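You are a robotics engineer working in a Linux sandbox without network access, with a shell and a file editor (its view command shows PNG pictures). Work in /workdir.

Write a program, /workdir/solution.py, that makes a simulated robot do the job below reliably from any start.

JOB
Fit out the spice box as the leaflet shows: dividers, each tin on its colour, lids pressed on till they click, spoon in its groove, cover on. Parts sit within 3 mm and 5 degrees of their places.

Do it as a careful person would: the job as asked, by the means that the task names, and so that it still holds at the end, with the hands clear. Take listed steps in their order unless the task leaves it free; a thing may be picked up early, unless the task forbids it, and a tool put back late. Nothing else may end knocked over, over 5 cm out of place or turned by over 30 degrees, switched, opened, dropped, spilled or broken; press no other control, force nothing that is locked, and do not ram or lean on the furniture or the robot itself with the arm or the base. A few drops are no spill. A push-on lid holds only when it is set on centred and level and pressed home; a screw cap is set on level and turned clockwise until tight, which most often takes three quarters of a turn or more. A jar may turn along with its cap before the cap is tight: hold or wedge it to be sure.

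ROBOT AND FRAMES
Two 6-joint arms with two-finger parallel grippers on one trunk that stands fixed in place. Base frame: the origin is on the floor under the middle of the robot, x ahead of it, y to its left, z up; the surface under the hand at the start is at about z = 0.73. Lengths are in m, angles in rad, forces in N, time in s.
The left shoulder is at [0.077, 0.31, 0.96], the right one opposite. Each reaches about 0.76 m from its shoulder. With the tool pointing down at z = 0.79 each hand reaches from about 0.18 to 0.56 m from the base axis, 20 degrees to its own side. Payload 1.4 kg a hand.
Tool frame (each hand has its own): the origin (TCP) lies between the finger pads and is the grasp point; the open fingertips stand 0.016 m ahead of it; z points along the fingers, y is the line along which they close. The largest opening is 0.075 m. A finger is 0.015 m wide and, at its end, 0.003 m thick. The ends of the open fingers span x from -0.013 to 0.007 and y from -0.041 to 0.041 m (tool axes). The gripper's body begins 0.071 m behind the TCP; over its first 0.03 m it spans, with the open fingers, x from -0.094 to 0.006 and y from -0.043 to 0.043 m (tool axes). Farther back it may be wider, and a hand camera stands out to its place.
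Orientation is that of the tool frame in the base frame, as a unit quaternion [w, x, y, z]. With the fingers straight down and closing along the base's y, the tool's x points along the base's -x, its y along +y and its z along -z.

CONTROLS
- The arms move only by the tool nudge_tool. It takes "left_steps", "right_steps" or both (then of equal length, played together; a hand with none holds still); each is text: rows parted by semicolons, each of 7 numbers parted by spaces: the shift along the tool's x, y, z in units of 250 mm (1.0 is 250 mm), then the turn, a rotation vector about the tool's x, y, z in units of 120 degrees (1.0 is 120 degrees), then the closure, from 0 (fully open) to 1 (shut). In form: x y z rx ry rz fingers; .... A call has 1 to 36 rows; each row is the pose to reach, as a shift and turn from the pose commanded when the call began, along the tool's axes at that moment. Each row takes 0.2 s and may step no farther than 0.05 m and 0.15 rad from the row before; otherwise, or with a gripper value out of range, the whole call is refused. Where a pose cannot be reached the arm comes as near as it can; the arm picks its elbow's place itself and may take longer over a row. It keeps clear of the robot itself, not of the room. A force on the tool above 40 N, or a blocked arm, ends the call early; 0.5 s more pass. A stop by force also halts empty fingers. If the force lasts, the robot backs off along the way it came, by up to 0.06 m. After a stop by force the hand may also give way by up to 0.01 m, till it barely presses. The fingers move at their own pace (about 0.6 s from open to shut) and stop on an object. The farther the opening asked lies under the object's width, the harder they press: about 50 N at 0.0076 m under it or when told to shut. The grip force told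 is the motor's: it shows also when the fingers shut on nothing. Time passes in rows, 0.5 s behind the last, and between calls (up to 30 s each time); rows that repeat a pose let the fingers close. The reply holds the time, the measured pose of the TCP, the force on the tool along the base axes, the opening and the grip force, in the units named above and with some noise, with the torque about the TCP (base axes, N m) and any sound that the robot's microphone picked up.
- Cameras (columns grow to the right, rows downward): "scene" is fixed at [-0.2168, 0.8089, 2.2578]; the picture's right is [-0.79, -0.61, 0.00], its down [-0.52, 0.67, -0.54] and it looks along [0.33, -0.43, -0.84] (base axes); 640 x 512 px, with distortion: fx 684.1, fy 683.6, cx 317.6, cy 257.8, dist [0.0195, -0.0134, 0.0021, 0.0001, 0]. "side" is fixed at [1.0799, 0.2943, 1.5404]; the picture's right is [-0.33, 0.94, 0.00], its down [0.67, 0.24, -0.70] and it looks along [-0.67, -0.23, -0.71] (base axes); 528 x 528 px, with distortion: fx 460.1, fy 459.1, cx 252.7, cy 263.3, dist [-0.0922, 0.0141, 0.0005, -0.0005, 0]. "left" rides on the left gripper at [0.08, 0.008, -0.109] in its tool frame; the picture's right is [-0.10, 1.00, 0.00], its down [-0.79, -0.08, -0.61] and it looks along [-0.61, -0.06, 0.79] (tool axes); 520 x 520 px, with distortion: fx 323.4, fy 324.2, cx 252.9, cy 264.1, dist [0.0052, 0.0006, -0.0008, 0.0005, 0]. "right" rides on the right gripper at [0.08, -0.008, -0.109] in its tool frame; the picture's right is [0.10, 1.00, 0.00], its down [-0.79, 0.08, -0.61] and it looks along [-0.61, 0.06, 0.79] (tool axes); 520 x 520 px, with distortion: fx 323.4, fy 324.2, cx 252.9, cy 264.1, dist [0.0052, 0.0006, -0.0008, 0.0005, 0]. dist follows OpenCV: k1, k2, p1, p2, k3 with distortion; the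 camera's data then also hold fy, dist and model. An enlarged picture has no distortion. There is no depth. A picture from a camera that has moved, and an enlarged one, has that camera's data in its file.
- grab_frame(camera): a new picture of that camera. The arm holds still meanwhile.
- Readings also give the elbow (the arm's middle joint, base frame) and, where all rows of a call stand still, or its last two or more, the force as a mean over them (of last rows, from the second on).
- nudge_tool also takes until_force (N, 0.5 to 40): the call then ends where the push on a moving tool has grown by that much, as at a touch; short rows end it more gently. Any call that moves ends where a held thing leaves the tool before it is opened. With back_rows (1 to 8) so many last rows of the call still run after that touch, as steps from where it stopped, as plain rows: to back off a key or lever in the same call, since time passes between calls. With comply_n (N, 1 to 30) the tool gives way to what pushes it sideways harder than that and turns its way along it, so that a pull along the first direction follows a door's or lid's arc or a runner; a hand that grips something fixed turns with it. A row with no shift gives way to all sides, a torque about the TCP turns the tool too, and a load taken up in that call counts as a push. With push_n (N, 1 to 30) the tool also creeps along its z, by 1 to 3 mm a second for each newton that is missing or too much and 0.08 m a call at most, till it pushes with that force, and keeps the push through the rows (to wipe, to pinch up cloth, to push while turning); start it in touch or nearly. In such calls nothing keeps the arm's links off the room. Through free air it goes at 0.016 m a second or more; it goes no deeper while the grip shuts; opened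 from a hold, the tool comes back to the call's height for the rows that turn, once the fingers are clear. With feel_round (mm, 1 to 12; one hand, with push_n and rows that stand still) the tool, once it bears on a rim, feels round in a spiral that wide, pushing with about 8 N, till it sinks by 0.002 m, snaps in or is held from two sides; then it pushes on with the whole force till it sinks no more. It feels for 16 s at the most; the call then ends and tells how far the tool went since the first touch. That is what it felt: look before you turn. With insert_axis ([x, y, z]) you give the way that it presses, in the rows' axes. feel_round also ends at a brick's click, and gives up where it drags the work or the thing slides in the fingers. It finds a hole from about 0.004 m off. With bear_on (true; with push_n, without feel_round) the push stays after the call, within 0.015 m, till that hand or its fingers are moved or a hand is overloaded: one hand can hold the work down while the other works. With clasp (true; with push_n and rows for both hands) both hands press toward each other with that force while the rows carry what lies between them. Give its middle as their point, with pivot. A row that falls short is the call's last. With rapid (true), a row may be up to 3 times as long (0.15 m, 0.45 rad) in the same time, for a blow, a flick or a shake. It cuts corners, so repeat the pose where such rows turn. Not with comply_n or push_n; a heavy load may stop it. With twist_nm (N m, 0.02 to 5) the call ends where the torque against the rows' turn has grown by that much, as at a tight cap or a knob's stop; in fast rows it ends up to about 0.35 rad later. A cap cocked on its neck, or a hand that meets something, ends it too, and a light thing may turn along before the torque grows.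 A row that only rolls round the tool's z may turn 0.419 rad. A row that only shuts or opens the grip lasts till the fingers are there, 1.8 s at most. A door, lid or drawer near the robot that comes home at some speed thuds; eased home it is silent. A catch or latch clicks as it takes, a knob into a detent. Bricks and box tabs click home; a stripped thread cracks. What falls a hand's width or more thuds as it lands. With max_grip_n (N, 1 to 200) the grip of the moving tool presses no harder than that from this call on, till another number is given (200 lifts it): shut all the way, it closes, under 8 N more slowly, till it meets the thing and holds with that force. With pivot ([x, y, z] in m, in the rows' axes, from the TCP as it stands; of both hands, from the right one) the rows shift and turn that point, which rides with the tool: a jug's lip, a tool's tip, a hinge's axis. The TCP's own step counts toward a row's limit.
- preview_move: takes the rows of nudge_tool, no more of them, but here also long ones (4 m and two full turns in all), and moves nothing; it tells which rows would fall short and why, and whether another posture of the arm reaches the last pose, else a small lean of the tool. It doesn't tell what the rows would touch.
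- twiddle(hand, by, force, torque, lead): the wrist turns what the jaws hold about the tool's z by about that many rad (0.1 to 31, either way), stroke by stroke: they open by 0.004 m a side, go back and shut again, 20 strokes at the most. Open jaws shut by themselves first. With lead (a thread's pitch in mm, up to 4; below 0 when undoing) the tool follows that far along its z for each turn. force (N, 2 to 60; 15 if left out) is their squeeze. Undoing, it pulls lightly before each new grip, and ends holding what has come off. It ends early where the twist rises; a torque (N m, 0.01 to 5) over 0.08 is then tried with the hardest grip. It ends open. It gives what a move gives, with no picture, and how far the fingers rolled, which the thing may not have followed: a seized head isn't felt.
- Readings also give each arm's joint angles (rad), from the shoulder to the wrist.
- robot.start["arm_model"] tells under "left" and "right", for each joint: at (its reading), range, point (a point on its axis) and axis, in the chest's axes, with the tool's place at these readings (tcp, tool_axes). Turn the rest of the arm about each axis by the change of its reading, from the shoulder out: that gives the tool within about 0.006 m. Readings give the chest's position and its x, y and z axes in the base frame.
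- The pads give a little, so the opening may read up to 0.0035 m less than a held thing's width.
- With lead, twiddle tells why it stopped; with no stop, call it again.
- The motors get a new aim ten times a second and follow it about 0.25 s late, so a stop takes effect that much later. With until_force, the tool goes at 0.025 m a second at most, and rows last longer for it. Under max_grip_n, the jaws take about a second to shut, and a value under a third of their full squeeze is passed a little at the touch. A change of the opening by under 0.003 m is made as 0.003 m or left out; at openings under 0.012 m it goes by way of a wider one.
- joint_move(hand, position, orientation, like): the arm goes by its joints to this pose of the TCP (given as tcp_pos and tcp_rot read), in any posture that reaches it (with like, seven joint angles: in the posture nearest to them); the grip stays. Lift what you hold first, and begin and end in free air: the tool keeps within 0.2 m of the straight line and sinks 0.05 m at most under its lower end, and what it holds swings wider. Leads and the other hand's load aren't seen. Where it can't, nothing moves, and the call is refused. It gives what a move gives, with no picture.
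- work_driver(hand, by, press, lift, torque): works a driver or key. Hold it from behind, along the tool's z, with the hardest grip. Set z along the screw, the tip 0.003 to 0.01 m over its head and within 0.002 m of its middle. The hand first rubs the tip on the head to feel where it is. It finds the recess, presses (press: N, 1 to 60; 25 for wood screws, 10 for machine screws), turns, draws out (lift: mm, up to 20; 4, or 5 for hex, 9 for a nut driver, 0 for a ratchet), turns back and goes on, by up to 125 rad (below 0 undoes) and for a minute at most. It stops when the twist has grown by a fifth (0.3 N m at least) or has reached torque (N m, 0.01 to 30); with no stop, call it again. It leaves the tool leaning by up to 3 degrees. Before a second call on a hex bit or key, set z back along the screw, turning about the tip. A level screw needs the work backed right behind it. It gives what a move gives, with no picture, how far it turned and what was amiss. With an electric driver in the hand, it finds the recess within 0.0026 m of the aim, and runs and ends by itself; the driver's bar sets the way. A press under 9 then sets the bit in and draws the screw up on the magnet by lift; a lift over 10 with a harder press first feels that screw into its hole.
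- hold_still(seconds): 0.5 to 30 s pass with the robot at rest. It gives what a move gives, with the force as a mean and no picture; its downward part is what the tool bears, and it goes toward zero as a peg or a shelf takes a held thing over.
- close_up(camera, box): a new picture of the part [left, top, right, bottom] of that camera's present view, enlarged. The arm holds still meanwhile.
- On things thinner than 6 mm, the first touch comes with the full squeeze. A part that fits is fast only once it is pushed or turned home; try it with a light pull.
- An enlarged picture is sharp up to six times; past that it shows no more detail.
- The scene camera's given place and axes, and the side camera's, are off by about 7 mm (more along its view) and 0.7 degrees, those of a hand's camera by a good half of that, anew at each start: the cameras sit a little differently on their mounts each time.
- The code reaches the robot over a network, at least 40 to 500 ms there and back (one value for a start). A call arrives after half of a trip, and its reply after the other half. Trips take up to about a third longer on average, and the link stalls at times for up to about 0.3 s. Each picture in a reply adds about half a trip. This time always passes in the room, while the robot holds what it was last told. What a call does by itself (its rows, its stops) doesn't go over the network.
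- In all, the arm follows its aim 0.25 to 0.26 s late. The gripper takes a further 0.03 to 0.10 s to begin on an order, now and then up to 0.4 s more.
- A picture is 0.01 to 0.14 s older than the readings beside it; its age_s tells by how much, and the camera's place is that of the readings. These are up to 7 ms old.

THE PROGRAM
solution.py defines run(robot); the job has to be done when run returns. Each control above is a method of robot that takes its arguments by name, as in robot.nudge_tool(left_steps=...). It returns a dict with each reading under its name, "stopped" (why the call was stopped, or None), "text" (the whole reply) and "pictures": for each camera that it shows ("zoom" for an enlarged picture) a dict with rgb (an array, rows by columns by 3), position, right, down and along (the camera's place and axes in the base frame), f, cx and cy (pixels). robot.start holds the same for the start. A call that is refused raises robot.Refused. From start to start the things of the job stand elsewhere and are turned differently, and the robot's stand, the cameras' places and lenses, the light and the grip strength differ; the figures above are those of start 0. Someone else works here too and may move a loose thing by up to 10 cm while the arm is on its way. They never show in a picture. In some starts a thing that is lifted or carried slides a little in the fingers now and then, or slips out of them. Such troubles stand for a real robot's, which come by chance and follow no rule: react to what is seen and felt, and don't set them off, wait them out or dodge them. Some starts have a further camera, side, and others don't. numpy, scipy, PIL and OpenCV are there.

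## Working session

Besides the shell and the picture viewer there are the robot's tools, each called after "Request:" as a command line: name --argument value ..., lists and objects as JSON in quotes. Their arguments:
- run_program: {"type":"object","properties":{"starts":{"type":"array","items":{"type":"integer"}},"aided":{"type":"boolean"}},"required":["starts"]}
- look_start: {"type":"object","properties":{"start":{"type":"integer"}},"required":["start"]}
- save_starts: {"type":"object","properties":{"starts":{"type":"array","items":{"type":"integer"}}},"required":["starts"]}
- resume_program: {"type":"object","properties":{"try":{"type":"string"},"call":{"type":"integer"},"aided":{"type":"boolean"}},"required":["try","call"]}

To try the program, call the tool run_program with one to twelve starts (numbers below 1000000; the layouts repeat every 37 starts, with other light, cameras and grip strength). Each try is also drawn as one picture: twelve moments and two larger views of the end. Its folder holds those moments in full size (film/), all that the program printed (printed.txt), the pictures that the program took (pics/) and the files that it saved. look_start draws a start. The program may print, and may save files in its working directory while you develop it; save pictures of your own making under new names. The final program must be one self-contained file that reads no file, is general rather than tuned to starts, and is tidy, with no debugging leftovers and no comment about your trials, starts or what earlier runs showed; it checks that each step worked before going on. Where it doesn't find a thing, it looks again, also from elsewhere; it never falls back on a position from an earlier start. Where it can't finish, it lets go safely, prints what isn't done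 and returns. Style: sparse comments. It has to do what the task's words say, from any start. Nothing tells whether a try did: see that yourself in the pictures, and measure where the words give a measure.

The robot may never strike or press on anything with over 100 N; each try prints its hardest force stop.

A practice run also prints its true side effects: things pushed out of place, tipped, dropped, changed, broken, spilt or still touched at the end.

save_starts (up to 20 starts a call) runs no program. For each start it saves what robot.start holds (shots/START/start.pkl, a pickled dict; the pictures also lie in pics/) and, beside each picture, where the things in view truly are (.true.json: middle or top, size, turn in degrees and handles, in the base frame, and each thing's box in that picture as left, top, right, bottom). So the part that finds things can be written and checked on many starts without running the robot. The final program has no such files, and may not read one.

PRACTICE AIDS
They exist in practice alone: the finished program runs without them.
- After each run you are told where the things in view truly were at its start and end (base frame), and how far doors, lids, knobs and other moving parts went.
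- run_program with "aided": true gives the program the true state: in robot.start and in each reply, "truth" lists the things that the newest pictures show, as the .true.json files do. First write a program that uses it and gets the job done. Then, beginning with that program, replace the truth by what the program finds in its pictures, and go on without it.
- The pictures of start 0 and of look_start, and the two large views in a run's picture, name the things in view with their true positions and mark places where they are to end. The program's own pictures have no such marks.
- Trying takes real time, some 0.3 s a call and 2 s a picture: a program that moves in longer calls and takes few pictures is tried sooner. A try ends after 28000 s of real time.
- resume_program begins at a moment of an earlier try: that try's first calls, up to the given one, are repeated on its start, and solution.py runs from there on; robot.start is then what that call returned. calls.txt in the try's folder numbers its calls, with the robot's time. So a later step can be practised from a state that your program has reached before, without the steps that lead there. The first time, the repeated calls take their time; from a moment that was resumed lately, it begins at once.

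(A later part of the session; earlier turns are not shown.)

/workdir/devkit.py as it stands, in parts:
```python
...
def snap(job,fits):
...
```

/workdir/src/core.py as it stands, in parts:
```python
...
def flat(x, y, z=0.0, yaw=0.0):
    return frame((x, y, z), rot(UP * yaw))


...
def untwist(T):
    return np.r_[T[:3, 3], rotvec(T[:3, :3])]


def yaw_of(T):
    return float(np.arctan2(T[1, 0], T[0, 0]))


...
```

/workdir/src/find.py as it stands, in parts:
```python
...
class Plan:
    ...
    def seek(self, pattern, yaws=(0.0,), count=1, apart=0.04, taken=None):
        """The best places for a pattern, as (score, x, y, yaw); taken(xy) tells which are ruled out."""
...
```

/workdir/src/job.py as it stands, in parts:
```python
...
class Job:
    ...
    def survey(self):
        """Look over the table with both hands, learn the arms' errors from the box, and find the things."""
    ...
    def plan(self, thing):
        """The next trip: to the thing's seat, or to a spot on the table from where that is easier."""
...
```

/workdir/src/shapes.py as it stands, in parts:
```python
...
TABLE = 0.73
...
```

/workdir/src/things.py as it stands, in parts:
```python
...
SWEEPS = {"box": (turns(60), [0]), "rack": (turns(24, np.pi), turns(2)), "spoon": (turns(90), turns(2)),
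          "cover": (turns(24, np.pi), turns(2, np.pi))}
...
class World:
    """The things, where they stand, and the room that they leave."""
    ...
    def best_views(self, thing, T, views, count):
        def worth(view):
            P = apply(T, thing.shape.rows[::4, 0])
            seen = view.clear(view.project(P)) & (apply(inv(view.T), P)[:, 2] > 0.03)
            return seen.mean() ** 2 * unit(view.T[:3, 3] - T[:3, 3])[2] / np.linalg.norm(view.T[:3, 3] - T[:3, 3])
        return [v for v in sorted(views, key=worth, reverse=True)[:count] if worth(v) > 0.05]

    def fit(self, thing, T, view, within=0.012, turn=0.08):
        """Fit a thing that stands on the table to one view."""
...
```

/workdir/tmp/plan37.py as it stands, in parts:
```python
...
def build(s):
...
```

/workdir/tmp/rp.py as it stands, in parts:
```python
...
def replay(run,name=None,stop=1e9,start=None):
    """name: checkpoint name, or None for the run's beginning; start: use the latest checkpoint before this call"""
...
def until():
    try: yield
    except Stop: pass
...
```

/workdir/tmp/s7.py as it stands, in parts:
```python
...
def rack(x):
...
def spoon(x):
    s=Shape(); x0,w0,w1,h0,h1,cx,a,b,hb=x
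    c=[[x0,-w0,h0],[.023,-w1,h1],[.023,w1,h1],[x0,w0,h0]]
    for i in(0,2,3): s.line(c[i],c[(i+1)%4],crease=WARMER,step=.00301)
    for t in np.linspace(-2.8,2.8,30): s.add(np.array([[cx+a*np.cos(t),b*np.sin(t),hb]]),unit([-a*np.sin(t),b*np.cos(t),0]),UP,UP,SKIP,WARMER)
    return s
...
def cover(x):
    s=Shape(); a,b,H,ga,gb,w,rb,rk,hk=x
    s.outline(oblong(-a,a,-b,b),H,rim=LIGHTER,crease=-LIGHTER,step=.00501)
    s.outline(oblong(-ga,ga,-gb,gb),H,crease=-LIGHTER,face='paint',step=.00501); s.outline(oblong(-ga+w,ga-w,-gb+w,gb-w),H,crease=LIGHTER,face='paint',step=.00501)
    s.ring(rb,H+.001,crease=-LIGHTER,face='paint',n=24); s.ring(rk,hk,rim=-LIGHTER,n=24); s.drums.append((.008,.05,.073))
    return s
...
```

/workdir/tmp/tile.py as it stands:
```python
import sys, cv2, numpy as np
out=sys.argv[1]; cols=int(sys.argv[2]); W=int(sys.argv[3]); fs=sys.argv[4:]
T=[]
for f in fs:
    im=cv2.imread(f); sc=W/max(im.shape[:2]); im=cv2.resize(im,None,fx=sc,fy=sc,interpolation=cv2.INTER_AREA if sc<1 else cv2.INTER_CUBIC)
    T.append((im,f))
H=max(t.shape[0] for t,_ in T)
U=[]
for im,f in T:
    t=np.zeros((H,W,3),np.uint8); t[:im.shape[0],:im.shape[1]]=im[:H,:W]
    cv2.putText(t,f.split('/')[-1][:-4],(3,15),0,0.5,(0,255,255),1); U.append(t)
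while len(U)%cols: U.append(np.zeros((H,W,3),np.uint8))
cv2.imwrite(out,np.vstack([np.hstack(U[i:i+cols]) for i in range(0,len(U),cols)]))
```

View /workdir/tmp/a.png

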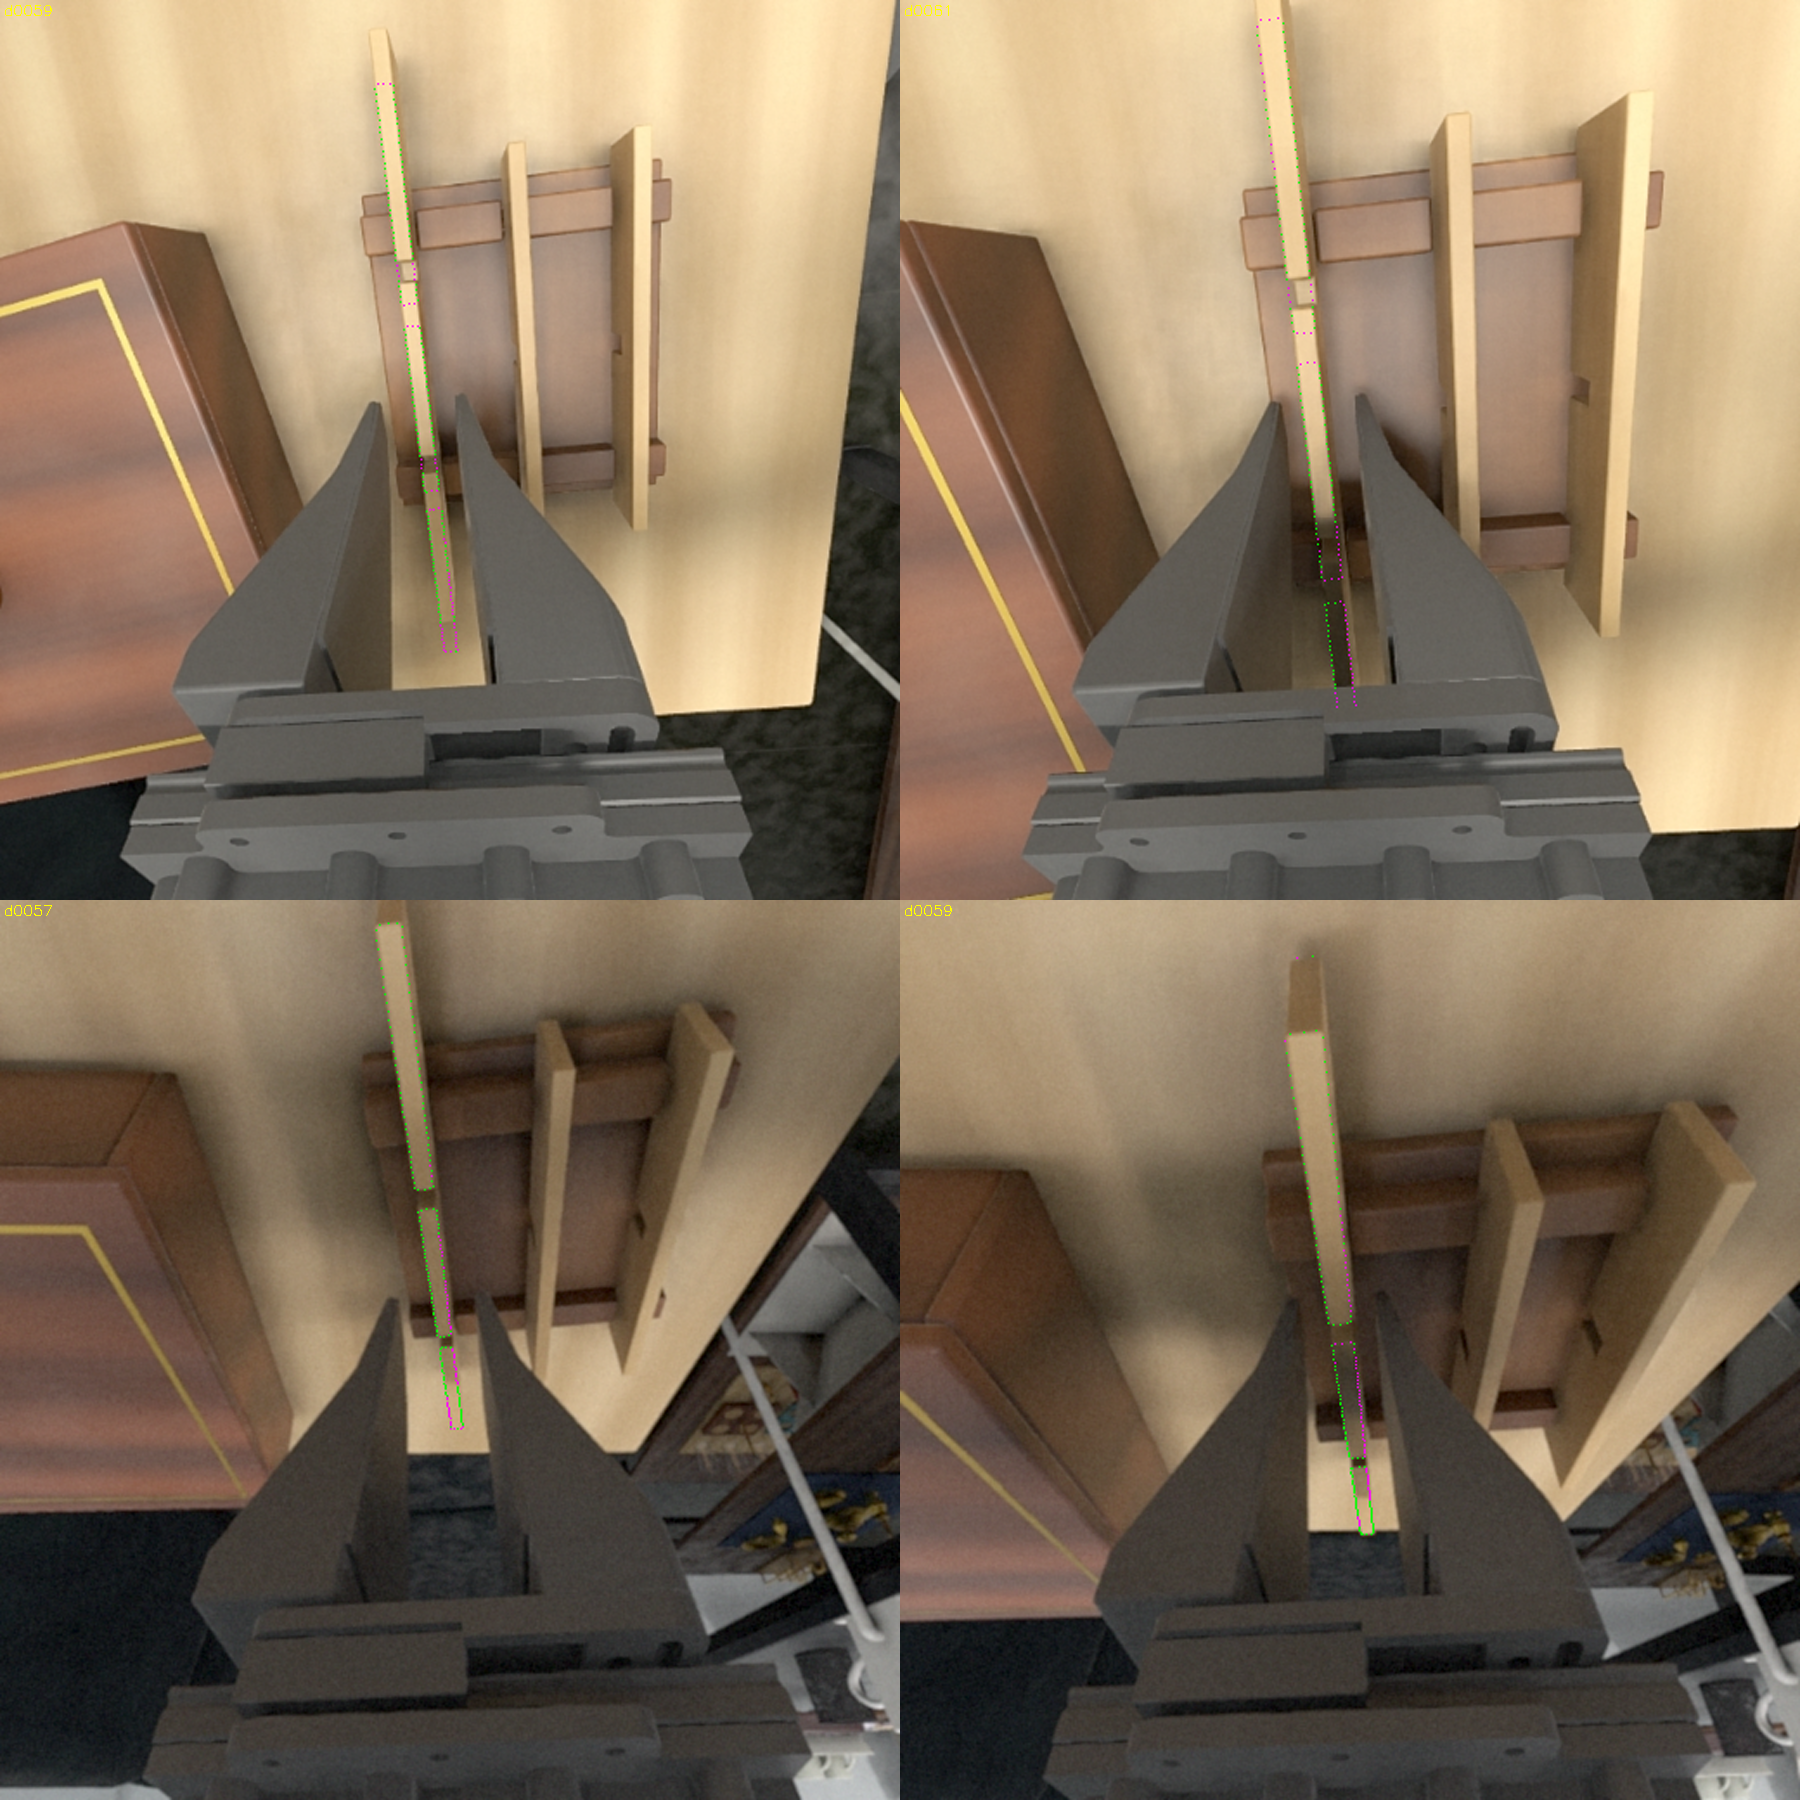

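```bash
cd /workdir && cat src/find.py src/tones.py && cat > tmp/t2.py <<'EOF'
from tmp.rp import *
import things
J=replay('041_start8',None,41); W=J.world
old=World.locate
def loc(s,thing,plan):
    if thing is s.rack:
        pl=plan.seek(thing.pattern,SWEEPS['rack'][0],3); print([np.round(p,3).tolist() for p in pl]); fs=[]
        for d in (0,np.pi):
          T=flat(pl[0][1],pl[0][2],TABLE,pl[0][3]+d)
          for v in s.best_views(thing,T,plan.views,4):
            f=s.fit(thing,T,v,.018,.12); print(d,v.arm.name,'%.2f/%d'%(f.support,f.count),f.T[:3,3]*1e3,np.degrees(yaw_of(f.T)))
            J.link.robot.i+=1; snap(J,[f])
        raise Stop
    return old(s,thing,plan)
World.locate=loc
with until(): J.survey()
EOF
./py tmp/t2.py; ls tmp/rp
```

```text
from shapes import *  #dev

AREA = (0.12, 0.86, -0.52, 0.62)


def patch(x0, x1, y0, y1, step):
    return lattice((x0, y0), (x1, y1), step)


def disc(r1, step, r0=0.0):
    P = patch(-r1, r1, -r1, r1, step)
    return P[(np.hypot(*P.T) <= r1 * 1.01) & (np.hypot(*P.T) >= r0)]


class Plan:
    """Views laid onto level planes and averaged, where patterns of materials can be sought."""

    def __init__(self, views, area=AREA, cell=0.004, edge=0.19):
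        self.views, self.cell, self.edge = views, cell, int(edge / cell) + 1
        xs, ys = (np.arange(a - self.edge * cell, b + self.edge * cell, cell) for a, b in (area[:2], area[2:]))
        self.xy = np.stack(np.meshgrid(xs, ys, indexing="ij"), -1)
        self.planes, self.layers = {}, {}

    def plane(self, view, height, radius=0):
        """The cells that a view sees at this height, their pixels and their weights."""
        P = np.insert(self.xy.reshape(-1, 2), 2, TABLE + height, 1)
        level = unit(view.T[:3, 3] - P) * [1, 1, 0]
        X = apply(inv(view.T), P + radius * unit(level))
        uv = view.pixels(X)
        cells = np.flatnonzero(view.clear(uv) & (X[:, 2] > 0.03))
        weight = np.clip(0.4 / np.linalg.norm(X[cells], axis=1), 0, 1) ** 2
        if radius:
            weight *= np.clip(3 * np.linalg.norm(level[cells], axis=1) - 0.6, 0, 1)
        return cells.astype(np.int32), (np.rint(uv[cells]) @ [1, view.w]).astype(np.int32), weight.astype(np.float32)

    def layer(self, material, z):
        """How like the material things look at height z; at (z, r), on the near side of an upright drum."""
        if z not in self.planes:
            self.planes[z] = [self.plane(view, *np.atleast_1d(z)) for view in self.views]
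        if (material, z) not in self.layers:
            total, seen = (np.full(self.xy.size // 2, prior, np.float32) for prior in (0.015, 0.05))
            for view, (cells, pixels, weight) in zip(self.views, self.planes[z]):
                total[cells] += weight * likeness(view, material, pixels)
                seen[cells] += weight
            self.layers[material, z] = (total / seen).reshape(self.xy.shape[:2])
        return self.layers[material, z]

    def scores(self, pattern, yaw=0.0):
        b, (n, m) = self.edge, self.xy.shape[:2]
        score = np.ones((n - 2 * b, m - 2 * b), np.float32)
        for material, z, points, weight in pattern:
            layer, total = self.layer(material, z), np.zeros_like(score)
            for i, j in np.rint(points @ rot(UP * yaw)[:2, :2].T / self.cell).astype(int):
                total += layer[b + i:n - b + i, b + j:m - b + j]
            score *= (total / len(points) * 0.95 + 0.05) ** weight
        return score

    def bare(self):
        """The places where the table shows nothing but its wood."""
        return self.xy[self.layer("bare", 0.0) > 0.55]

    def seek(self, pattern, yaws=(0.0,), count=1, apart=0.04, taken=None):
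        """The best places for a pattern, as (score, x, y, yaw); taken(xy) tells which are ruled out."""
        stack = np.array([self.scores(pattern, yaw) for yaw in yaws])
        best, turn, found = stack.max(0), stack.argmax(0), []
        xy = self.xy[self.edge:-self.edge, self.edge:-self.edge]
        if taken:
            best[taken(xy.reshape(-1, 2)).reshape(best.shape)] = -9
        for _ in range(count):
            at = np.unravel_index(np.argmax(best), best.shape)
            found.append((float(best[at]), *xy[at], yaws[turn[at]]))
            best[np.linalg.norm(xy - xy[at], axis=2) < apart] = -9
        return found


def bars(half, ys, step=0.008):
    return np.vstack([patch(-half, half, y, y, step) for y in ys])


def border(x, y, step):
    return np.vstack([bars(x, (-y, y), step), bars(y, (-x, x), step)[:, ::-1]])


BOX_PATTERN = ([(colour, FLOOR, disc(0.014, 0.014) + at, 0.08) for colour, at in SPOTS.items()]
               + [("felt", 0.028, bars(0.05, (-0.085, -0.073), 0.012), 0.25),
                  ("brown", 0.034, border(0.093, 0.0815, 0.015) - [0, 0.0185], 0.27)])
FRAME_PATTERN = [("felt", 0.028, bars(0.05, (-0.085, -0.073), 0.012), 0.35),
                 ("brown", 0.034, border(0.093, 0.0815, 0.015) - [0, 0.0185], 0.4),
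                 ("table", 0.03, border(0.125, 0.113, 0.03) - [0, 0.0185], 0.25)]
LID_PATTERN = [("steel", 0.008, disc(0.02, 0.004, 0.014), 0.5), ("knob", 0.018, disc(0.004, 0.004), 0.3),
               ("table", 0.008, disc(0.04, 0.008, 0.033), 0.2)]
RACK_PATTERN = [("brown", 0.008, bars(0.048, [-0.017]), 0.25), ("brown", 0.008, bars(0.048, [0.017]), 0.25),
                ("table", 0.028, bars(0.048, (-0.034, 0, 0.034)), 0.2), ("table", 0.008, border(0.072, 0.068, 0.016), 0.3)]
COVER_PATTERN = [("brown", 0.051, border(0.094, 0.082, 0.024), 0.4), ("brass", 0.064, disc(0.006, 0.004), 0.3),
                 ("table", 0.051, border(0.108, 0.098, 0.024), 0.3)]
SPOON_PATTERN = [("steel", 0.008, patch(-0.048, 0.02, 0, 0, 0.004), 0.3), ("steel", 0.008, disc(0.007, 0.004) + [0.038, 0], 0.3),
                 ("table", 0.008, patch(-0.048, 0.016, 0.014, 0.014, 0.008), 0.2),
                 ("table", 0.008, patch(-0.048, 0.016, -0.014, -0.014, 0.008), 0.2)]
LEAFLET_PATTERN = [("paper", 0.012, patch(0.007, 0.007, -0.2, 0.2, 0.016), 0.3),
                   ("paper", 0.05, np.array([[0.029, y] for y in (-0.195, -0.17, -0.03, 0.025, 0.17, 0.195)]), 0.3),
                   ("table", 0.0, patch(-0.008, -0.008, -0.2, 0.2, 0.016), 0.2),
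                   ("table", 0.012, np.array([[x, y] for x in (0, 0.016) for y in (-0.23, 0.23)]), 0.2)]


def tin_pattern(colour):
    return [(FILLINGS[colour], 0.035, disc(0.012, 0.004), 0.4), (colour, (0.019, 0.0237), disc(0.004, 0.004), 0.4),
            ("table", 0.035, disc(0.048, 0.008, 0.04), 0.2)]
from core import *  #dev

# Log colour of each material: red less green, blue less green, green less the table's; then their spreads.
MATERIALS = {
    "table": (0.16, -0.29, 0.0, 0.06, 0.09, 0.6),
    "red": (0.9, -0.1, -0.9, 0.28, 0.15, 0.6),
    "yellow": (0.19, -1.15, -0.1, 0.12, 0.35, 0.7),
    "green": (-0.55, -0.53, -0.3, 0.3, 0.2, 0.6),
    "blue": (-0.33, 0.45, -0.55, 0.25, 0.25, 0.6),
    "purple": (0.35, 0.52, -0.75, 0.18, 0.28, 0.6),
    "black": (0.02, -0.01, -1.0, 0.09, 0.12, 0.5),
    "felt": (0.9, 0.2, -1.1, 0.3, 0.15, 0.6),
    "brown": (0.36, -0.17, -0.75, 0.15, 0.1, 0.45),
    "steel": (-0.02, 0.0, 0.05, 0.08, 0.1, 0.5),
    "paper": (0.01, -0.03, 0.1, 0.07, 0.1, 0.5),
    "knob": (0.0, 0.0, -0.85, 0.1, 0.12, 0.3),
    "brass": (0.18, -0.75, 0.0, 0.15, 0.25, 0.7),
    "cinnamon": (0.45, -0.26, -0.68, 0.08, 0.08, 0.35),
    "ginger": (0.18, -0.38, -0.08, 0.05, 0.06, 0.35),
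    "seeds": (-0.05, -0.5, -0.18, 0.09, 0.09, 0.45),
    "pepper": (0.05, -0.02, -1.12, 0.06, 0.07, 0.35),
    "cloves": (0.21, -0.07, -1.05, 0.06, 0.07, 0.35),
}
FILLINGS = {"red": "cinnamon", "yellow": "ginger", "green": "seeds", "blue": "seeds", "black": "pepper",
            "purple": "cloves"}


def tones(view):
    """Log colours with the camera's cast and exposure taken out, judged by the table's wood."""
    logs = np.log(cv2.GaussianBlur(view.img, (0, 0), 0.8) + 10)
    out = np.dstack([logs[..., 0] - logs[..., 1], logs[..., 2] - logs[..., 1], logs[..., 1]])
    some = out[::4, ::4][(view.blocked[::4, ::4] == 0) & (view.img[::4, ::4].max(2) < 250)]
    some, wood = some[some[:, 2] > np.log(70)], np.array([0.16, -0.29, np.log(140)])
    found = wood
    for radius in (0.2, 0.12, 0.1):
        near = some[np.linalg.norm(some[:, :2] - found[:2], axis=1) < radius]
        found = np.median(near, 0) if len(near) > 150 else found
    return (out - found + [*wood[:2], 0]).astype(np.float32)


def likeness(view, material, pixels):
    """How like a material these pixels are; the table is bare where it shows no edges."""
    if view.tones is None:
        colours = tones(view)
        light = cv2.GaussianBlur(colours[..., 2], (0, 0), 1.2)
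        edges = cv2.dilate(np.abs(light - cv2.GaussianBlur(light, (0, 0), 3)), np.ones((5, 5), np.uint8))
        view.tones = np.dstack([colours, edges]).reshape(-1, 4).astype(np.float16)
    seen = view.tones[pixels].astype(np.float32)
    m = np.array(MATERIALS["table" if material == "bare" else material], np.float32)
    like = 1 / (1 + (np.sum(((seen[:, :3] - m[:3]) / m[3:]) ** 2, 1) / 2) ** 3)
    return like / (1 + (seen[:, 3] / 0.05) ** 4) if material == "bare" else like
[[0.547, 0.392, 0.376, 1.571], [0.536, 0.516, 0.2, 0.0], [0.524, 0.52, 0.02, 0.0]]
0 left 0.52/423 [387.  370.6 729.8] 89.56690081157177
0 left 0.64/504 [387.2 371.8 730.4] 89.36978866492302
0 left 0.59/453 [384.4 370.7 730.1] 89.69166585905374
0 left 0.53/374 [385.1 370.9 729.6] 89.40408172688319
3.141592653589793 left 0.50/409 [387.1 370.6 729.8] -90.44708274981438
3.141592653589793 left 0.64/475 [387.2 371.8 730.4] -90.60985958578105
3.141592653589793 left 0.56/431 [384.4 370.6 729.9] -90.31145632105081
3.141592653589793 left 0.50/351 [385.  371.  729.7] -90.59446421386933
d0042.png
d0043.png
d0044.png
d0045.png
d0046.png
d0047.png
d0048.png
d0049.png
```

```bash
cd /workdir && cat > tmp/t3.py <<'EOF'
from tmp.rp import *
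from tmp.plan37 import build
import shutil
for f in glob.glob('/workdir/tmp/rp/d*.png'): shutil.copy(f,'/workdir/tmp/s_'+os.path.basename(f))
for s in (8,16,17,18,19,20,21,23):
    J=replay('041_start%d'%s,'S'); W=J.world; B=build(s).world
    print(s,'box',mm(untwist(W.box.T@inv(B.box.T))[3:].tolist()*0+list(W.box.T[:3,3]-B.box.T[:3,3])),'rack',mm(W.rack.T[:3,3]-B.rack.T[:3,3]),'cover',mm(W.cover.T[:3,3]-B.cover.T[:3,3]),'spoon',mm(W.spoon.T[:3,3]-B.spoon.T[:3,3]), 'foot',[mm(a.errors[10:13]) for a in J.arms])
EOF
./py tmp/t3.py; ./py tmp/tile.py tmp/a.png 2 800 tmp/s_d004[2345].png
```

```text
8 box -8.9 -0.1 0.0 rack -7.5 16.4 1.6 cover -5.6 -1.0 -0.3 spoon -7.9 -1.0 -1.7 foot ['-5.6 1.5 -2.4', '9.6 -3.5 -3.1']
16 box 6.0 4.4 0.0 rack 3.4 4.2 0.2 cover 5.1 5.0 -0.4 spoon 5.9 2.1 0.8 foot ['-4.7 1.6 -1.9', '8.7 -3.6 -2.1']
17 box -4.7 1.2 0.0 rack -6.6 1.4 0.1 cover -6.1 2.1 0.5 spoon -5.1 0.8 -5.2 foot ['-0.3 0.5 -2.4', '4.3 -2.5 -3.3']
18 box 10.3 3.6 0.0 rack 8.6 3.1 0.5 cover 9.4 4.4 0.6 spoon 8.0 2.5 0.9 foot ['-3.4 -2.7 -1.0', '7.4 0.7 -1.9']
19 box -9.7 -2.4 0.0 rack -9.7 -1.2 1.0 cover -7.0 -2.6 0.1 spoon -9.8 -4.3 1.3 foot ['5.7 1.6 -3.6', '-1.7 -3.6 -2.7']
20 box 4.8 -4.9 0.0 rack 4.6 -5.6 -0.4 cover 7.5 -6.0 -0.8 spoon 6.8 -7.2 -6.6 foot ['-5.7 1.2 -1.7', '9.7 -3.2 -2.2']
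21 box 2.4 2.1 0.0 rack 0.1 2.0 0.1 cover 1.1 3.0 -1.0 spoon 0.2 -2.4 -8.1 foot ['-0.2 -2.6 -1.9', '4.2 0.6 -1.9']
23 box -3.1 2.7 0.0 rack -4.0 2.9 1.2 cover -3.2 3.3 0.8 spoon -3.5 0.7 3.7 foot ['7.2 -2.0 -3.2', '-3.2 0.0 -2.4']
```

View /workdir/tmp/a.png

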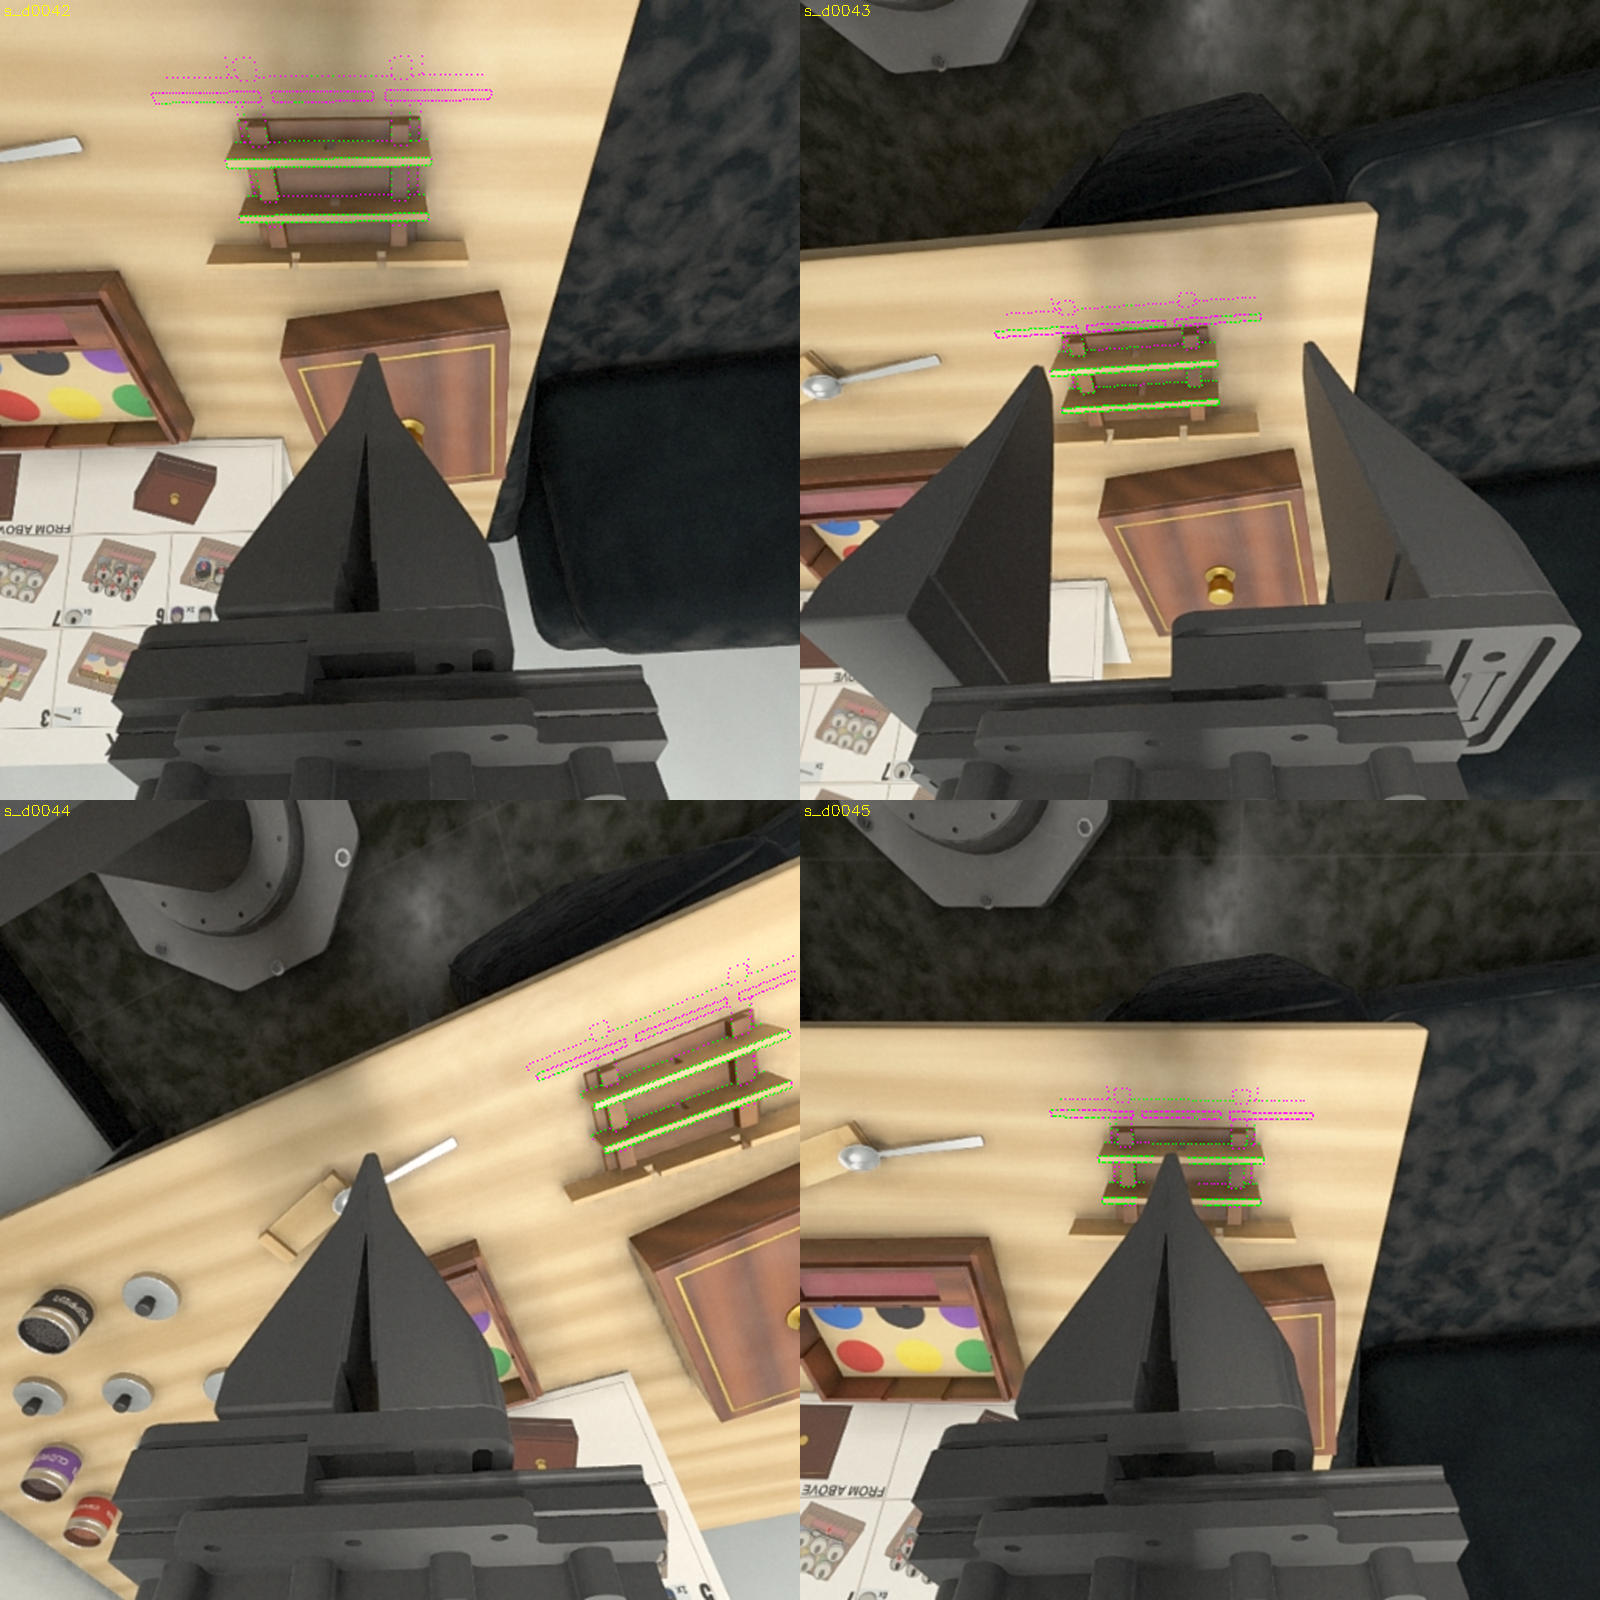

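```bash
cd /workdir && f(){ sed 's/|[^|]*| F/F/' | cut -c1-150; }; echo == 19; grep -A22 "^spoon" runs/041_start19/notes.txt | tail -12 | f;  grep -A12 "^cover" runs/041_start19/notes.txt | head -40 | f; echo == 17; grep -A70 "^spoon" runs/041_start17/notes.txt | f
```

```text
== 19
  rests 1.3 -0.6 1.1 -0.2 0.5 -0.2 | 0.93/195 | 0.58/796 0.3 0.1 -0.1 -0.0 -0.1 -0.0 0.66/780 0.4 -1.1 1.1 -0.1 0.0 -0.0 c 780
   others 0.83/166:-1.4,-0.1 0.76/143:-0.1,-0.7 0.74/95:-0.7,-0.5 0.76/143:-1.3,-0.9 0.71/146:-1.9,-0.0 0.71/102:1.1,-1.3
cover left final cost 0.02 lean 0 bend 1.38 1.40 t 1363.2 call 781
 seen 0.92/380 2.1 0.1 -0.3 -0.0 -0.2 0.3 c 784
 seen 0.94/338 -1.9 -0.8 0.1 -0.1 -0.1 -0.3 c 786
 trim 3 0.3 0.2 1.4 -0.1
 grip 0.0229 52.7
  obs 0.1 0.1 62.4 -0.1 0.4 -0.8 | 0.89/561 1.2 -0.5 2.6 -0.4 -1.1 -0.2 F -1.6 c 795
  obs 1.3 4.1 29.5 -0.4 -0.2 -0.4 | 0.92/703 1.2 -0.5 2.6 -0.4 -1.1 -0.2 F -1.4 c 798
  obs -0.0 1.9 11.9 -0.3 -0.1 0.0 | 0.88/715 1.2 -0.5 2.6 -0.4 -1.1 -0.2 F -0.8 c 801
  obs -4.7 4.1 6.6 1.0 -0.3 0.4 | 0.63/534 0.8 2.1 2.6 2.0 -0.8 -0.2 F 2.5 c 804
  obs -8.7 -1.0 7.8 2.5 0.6 2.0 | 0.71/607 1.9 1.7 2.7 1.6 -1.6 -0.3 F 9.6 c 807
cover left final cost 0.02 lean 0 bend 1.38 1.40 t 1363.2 call 781
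 seen 0.92/380 2.1 0.1 -0.3 -0.0 -0.2 0.3 c 784
 seen 0.94/338 -1.9 -0.8 0.1 -0.1 -0.1 -0.3 c 786
 trim 3 0.3 0.2 1.4 -0.1
 grip 0.0229 52.7
  obs 0.1 0.1 62.4 -0.1 0.4 -0.8 | 0.89/561 1.2 -0.5 2.6 -0.4 -1.1 -0.2 F -1.6 c 795
  obs 1.3 4.1 29.5 -0.4 -0.2 -0.4 | 0.92/703 1.2 -0.5 2.6 -0.4 -1.1 -0.2 F -1.4 c 798
  obs -0.0 1.9 11.9 -0.3 -0.1 0.0 | 0.88/715 1.2 -0.5 2.6 -0.4 -1.1 -0.2 F -0.8 c 801
  obs -4.7 4.1 6.6 1.0 -0.3 0.4 | 0.63/534 0.8 2.1 2.6 2.0 -0.8 -0.2 F 2.5 c 804
  obs -8.7 -1.0 7.8 2.5 0.6 2.0 | 0.71/607 1.9 1.7 2.7 1.6 -1.6 -0.3 F 9.6 c 807
  obs -7.1 4.4 7.0 1.1 2.2 -1.3 | 0.51/393 3.0 4.3 3.8 4.0 -2.8 -0.3 F 16.4 c 810
 0.28/30 -3.4 -6.1 0.0 -0.0 -0.0 -1.6
TROUBLE the box is not where it was c 813
== 17
spoon left final cost 0.57 lean 10 bend 1.96 0.99 t 1402.7 call 769
 seen 0.96/111 2.0 -2.0 6.3 -1.9 4.0 -3.0 c 771
 seen 0.84/97 -0.1 -0.0 -0.6 -1.8 4.0 0.1 c 773
 trim 1 -0.7 -0.8 0.6 -0.2
 grip 0.0048 54.8
  obs 1.3 0.9 62.3 -0.1 1.0 -0.6 | 0.66/93 -1.7 0.3 1.0 0.0 5.3 -0.1 F 1.1 c 779
  obs -0.2 -1.1 27.4 -0.4 1.0 0.1 | 0.66/92 -1.8 0.2 1.5 -0.0 6.2 -0.0 F 0.2 c 782
  obs 1.4 -0.5 11.0 -0.3 -0.5 0.1 | 0.70/84 -2.0 0.3 0.8 -0.1 5.8 0.0 F 0.3 c 785
  obs 1.1 -1.0 1.1 -0.4 0.6 0.2 | 0.80/65 -2.0 0.2 0.8 -0.1 6.6 0.1 F 1.9 c 788
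  obs -3.4 1.5 1.0 -0.1 0.7 -0.1 | 0.82/67 -2.3 0.2 0.6 -0.1 6.9 0.2 F 4.4 c 792
  obs 0.3 1.7 1.0 0.0 0.4 0.0 | 0.85/69 -2.2 0.2 0.5 -0.1 6.8 0.2 F 2.8 c 796
  rests 0.2 1.7 0.8 -0.5 0.7 0.2 | 0.96/134 | 0.60/871 -0.0 0.1 0.0 0.0 0.0 -0.0 0.60/659 0.2 0.3 2.4 -0.1 0.0 -0.1 c 800
   others 0.71/92:-1.3,-0.8 0.79/148:-0.3,0.0 0.85/170:1.1,0.2 0.62/128:0.3,0.3 0.60/124:-0.7,0.5 0.89/114:-0.1,0.8
cover left final cost 0.80 lean 15 bend 0.97 0.92 t 1455.0 call 801
 seen 0.77/301 0.3 1.9 -0.7 0.1 0.1 0.1 c 803
 seen 0.80/277 1.6 -0.4 0.2 0.1 -0.1 0.1 c 805
 trim 0 0.5 0.9 0.1 0.3
 grip 0.0229 55.0
  obs 1.4 -5.7 58.1 0.4 -0.4 0.7 | 0.85/619 -0.6 0.6 0.2 0.1 -0.0 0.4 F -1.3 c 810
  obs 3.9 -2.4 27.6 0.1 -0.7 -0.2 | 0.84/715 -0.6 0.6 0.2 0.0 -0.0 0.4 F -1.1 c 813
  obs 4.5 0.3 12.1 -0.3 -0.7 -0.5 | 0.81/691 -0.6 0.6 0.2 0.0 -0.0 0.4 F -1.8 c 816
  obs 1.2 1.9 3.5 -1.0 -0.5 0.6 | 0.81/688 -0.9 0.1 0.3 -0.4 0.2 0.4 F 3.8 c 819
  obs 0.4 2.8 3.5 -1.3 -0.7 -1.1 | 0.81/690 -1.3 -0.6 0.2 -1.0 0.6 0.4 F 3.3 c 822
  obs 2.5 4.2 3.5 -1.4 -0.8 -0.3 | 0.50/427 -0.7 -1.4 1.7 -1.6 -0.0 0.3 F 7.1 c 825
  obs 1.3 3.8 -1.0 1.7 -0.8 0.5 | 0.43/369 -1.4 -1.3 -1.3 -1.2 0.4 0.3 F 10.5 c 828
  rests -0.7 2.5 -1.7 1.6 -0.3 -0.4 | 0.51/448 | 0.78/91 0.0 0.0 -0.0 0.0 -0.0 0.1 c 0.40/226 -2.3 -0.5 -0.8 -0.1 0.5 -0.7 c 0.53/190 -0.8 2.8 -0.2 -0
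   others
```

```bash
cd /workdir && f(){ sed 's/|[^|]*| F/F/' | cut -c1-150; }; echo == 20; grep -A50 "^spoon" runs/041_start20/notes.txt | head -44 | f; echo == 23;  grep -A300 "lid of the red" runs/041_start23/notes.txt | head -30 | f
```

```text
== 20
spoon left final cost 0.29 lean 5 bend 2.08 1.25 t 1666.8 call 1123
 seen 0.65/71 6.3 1.5 1.2 0.6 -6.9 5.3 c 1125
 seen 0.57/65 0.8 3.8 -3.2 4.3 -4.9 0.5 c 1127
SHORT t: 1677.9
TROUBLE stopped in row 2 (left hand): the force on the tool passed its limit at 44 N (the readings are from after the stop); the commanded pose is now
spoon left final cost 0.68 lean 5 bend 2.08 1.09 t 1683.4 call 1130
 seen 0.15/17 3.2 -0.6 0.1 -0.0 0.3 -0.7 c 1132
TROUBLE the spoon is not where it was c 1132
 find spoon 0 2 0.78 c 1138
spoon left final cost 0.28 lean 0 bend 2.14 1.19 t 1698.1 call 1138
 seen 0.81/90 0.1 1.5 3.7 0.0 5.0 -0.2 c 1140
 seen 0.72/83 -0.3 -0.7 0.8 -0.2 0.9 -0.5 c 1142
 trim 1 1.0 0.3 -0.8 -0.2
 grip 0.0 40.2
TROUBLE the spoon is not where it was c 1145
 find spoon 0 2 0.73 c 1150
spoon left final cost 0.67 lean 5 bend 2.10 1.15 t 1720.0 call 1150
 seen 0.87/95 0.9 -0.5 3.8 -0.1 5.2 -0.2 c 1152
 seen 0.77/83 -1.5 1.6 3.1 -0.3 1.7 0.3 c 1154
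 trim 3 1.0 -0.5 0.4 -0.0
 grip 0.0 40.8
TROUBLE the spoon is not where it was c 1159
 find spoon 0 2 0.70 c 1164
spoon left final cost 0.81 lean 0 bend 2.11 1.16 t 1744.0 call 1164
 seen 0.89/102 1.6 1.5 1.9 -0.3 4.7 0.1 c 1166
 seen 0.79/87 0.2 -0.3 1.4 -1.7 0.6 -0.4 c 1168
 trim 1 0.0 0.7 1.4 0.1
 grip 0.0046 52.4
  obs 0.7 -0.4 60.7 -0.6 0.5 1.1 | 0.46/67 2.0 0.2 -2.0 0.4 0.5 0.1 F 2.2 c 1175
  obs 1.8 -1.8 26.9 -0.0 -1.3 -0.1 | 0.62/83 4.8 0.2 -3.4 0.4 -0.9 0.2 F 1.0 c 1178
  obs 2.0 1.8 12.2 0.3 -1.0 -0.3 | 0.78/101 6.2 -0.1 -2.8 0.4 -1.4 0.2 F 0.8 c 1181
  obs -1.7 -1.3 0.8 0.0 -0.8 -0.2 | 0.89/109 6.3 -0.1 -2.3 0.4 -2.0 0.2 F 3.6 c 1184
  obs -2.1 2.3 0.7 0.2 -1.0 -0.1 | 0.89/93 6.6 -0.1 -2.5 0.4 -2.8 0.2 F 2.4 c 1188
  obs -1.2 -0.9 0.8 0.0 -1.1 -0.1 | 0.83/87 7.1 -0.1 -2.4 0.4 -3.8 0.2 F 3.3 c 1192
  rests -4.1 -0.8 0.1 0.8 -0.4 -0.3 | 0.88/194 | 0.44/559 -0.5 0.7 0.0 0.0 0.1 0.1 0.55/680 0.8 -0.8 1.0 0.1 -0.0 -0.0 c 1196
   others 0.44/90:-0.4,-0.6 0.49/93:-1.1,-1.8 0.42/57:-1.0,-1.8 0.44/77:-0.4,-0.7 0.44/91:-0.2,-0.5 0.44/48:-0.4,-1.3
spoon left inside cost 0.62 lean 5 bend 1.25 1.25 t 1791.9 call 1196
 seen 0.83/86 -6.0 -0.4 7.5 0.0 0.7 1.0 c 1198
 seen 0.88/85 -1.6 -0.3 -0.2 -1.7 0.3 -0.2 c 1200
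 trim 1 0.0 -0.6 0.7 -0.2
 grip 0.0 40.0
TROUBLE the spoon is not where it was c 1203
 find spoon 0 2 0.00 c 1209
 find spoon 1 4 0.25 c 1213
== 23
lid of the red tin left draw cost -1.83 lean 46 bend 0.40 0.72 t 896.7 call 533
 seen 0.93/99 3.4 -2.8 -0.4 0.0 -0.0 0.0 c 536
 seen 0.78/66 3.6 1.1 -0.4 0.0 0.0 0.0 c 538
 trim 6 -2.8 0.3 -4.9 -0.2
  peek down 0.83 tip beyond 9.6 side 22.6 z 20.6 moved -0.8 -0.6 1.3 0.0 -0.0 0.0 c 545
   sag 0.3
   sag 1.0
   sag 0.3
   sag -0.7
  peek end 0.81 tip beyond 11.4 side 10.0 z 21.5 moved -13.7 -5.1 1.9 -0.0 0.0 -0.0 c 550
 drawn -0.5 3.2 1.2 -0.1 0.5 -0.1 [10.8, -2.0, -2.7]
 find lid of the red tin 0 2 0.83 c 556
lid of the red tin left draw cost -2.79 lean 46 bend 0.28 0.80 t 938.3 call 556
 seen 0.93/99 6.8 -5.3 -2.3 0.0 -0.0 -0.0 c 558
SHORT t: 952.0
TROUBLE stopped in row 16 (left hand): the force on the tool passed its limit at 40 N (the readings are from after the stop); the commanded pose is no
lid of the red tin left draw cost -1.19 lean 46 bend 0.28 0.66 t 957.4 call 561
TROUBLE the left arm finds no way c 561
SHORT t: 964.9
SHORT t: 967.6
SHORT t: 969.6
SHORT t: 971.4
lid of the red tin left draw cost -0.19 lean 46 bend 0.28 0.66 t 971.4 call 565
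TROUBLE the left arm finds no way c 565
SHORT t: 977.3
SHORT t: 978.5
SHORT t: 980.0
SHORT t: 981.0
lid of the red tin left draw cost 0.81 lean 46 bend 0.28 0.66 t 981.0 call 569
TROUBLE the left arm finds no way c 569
```

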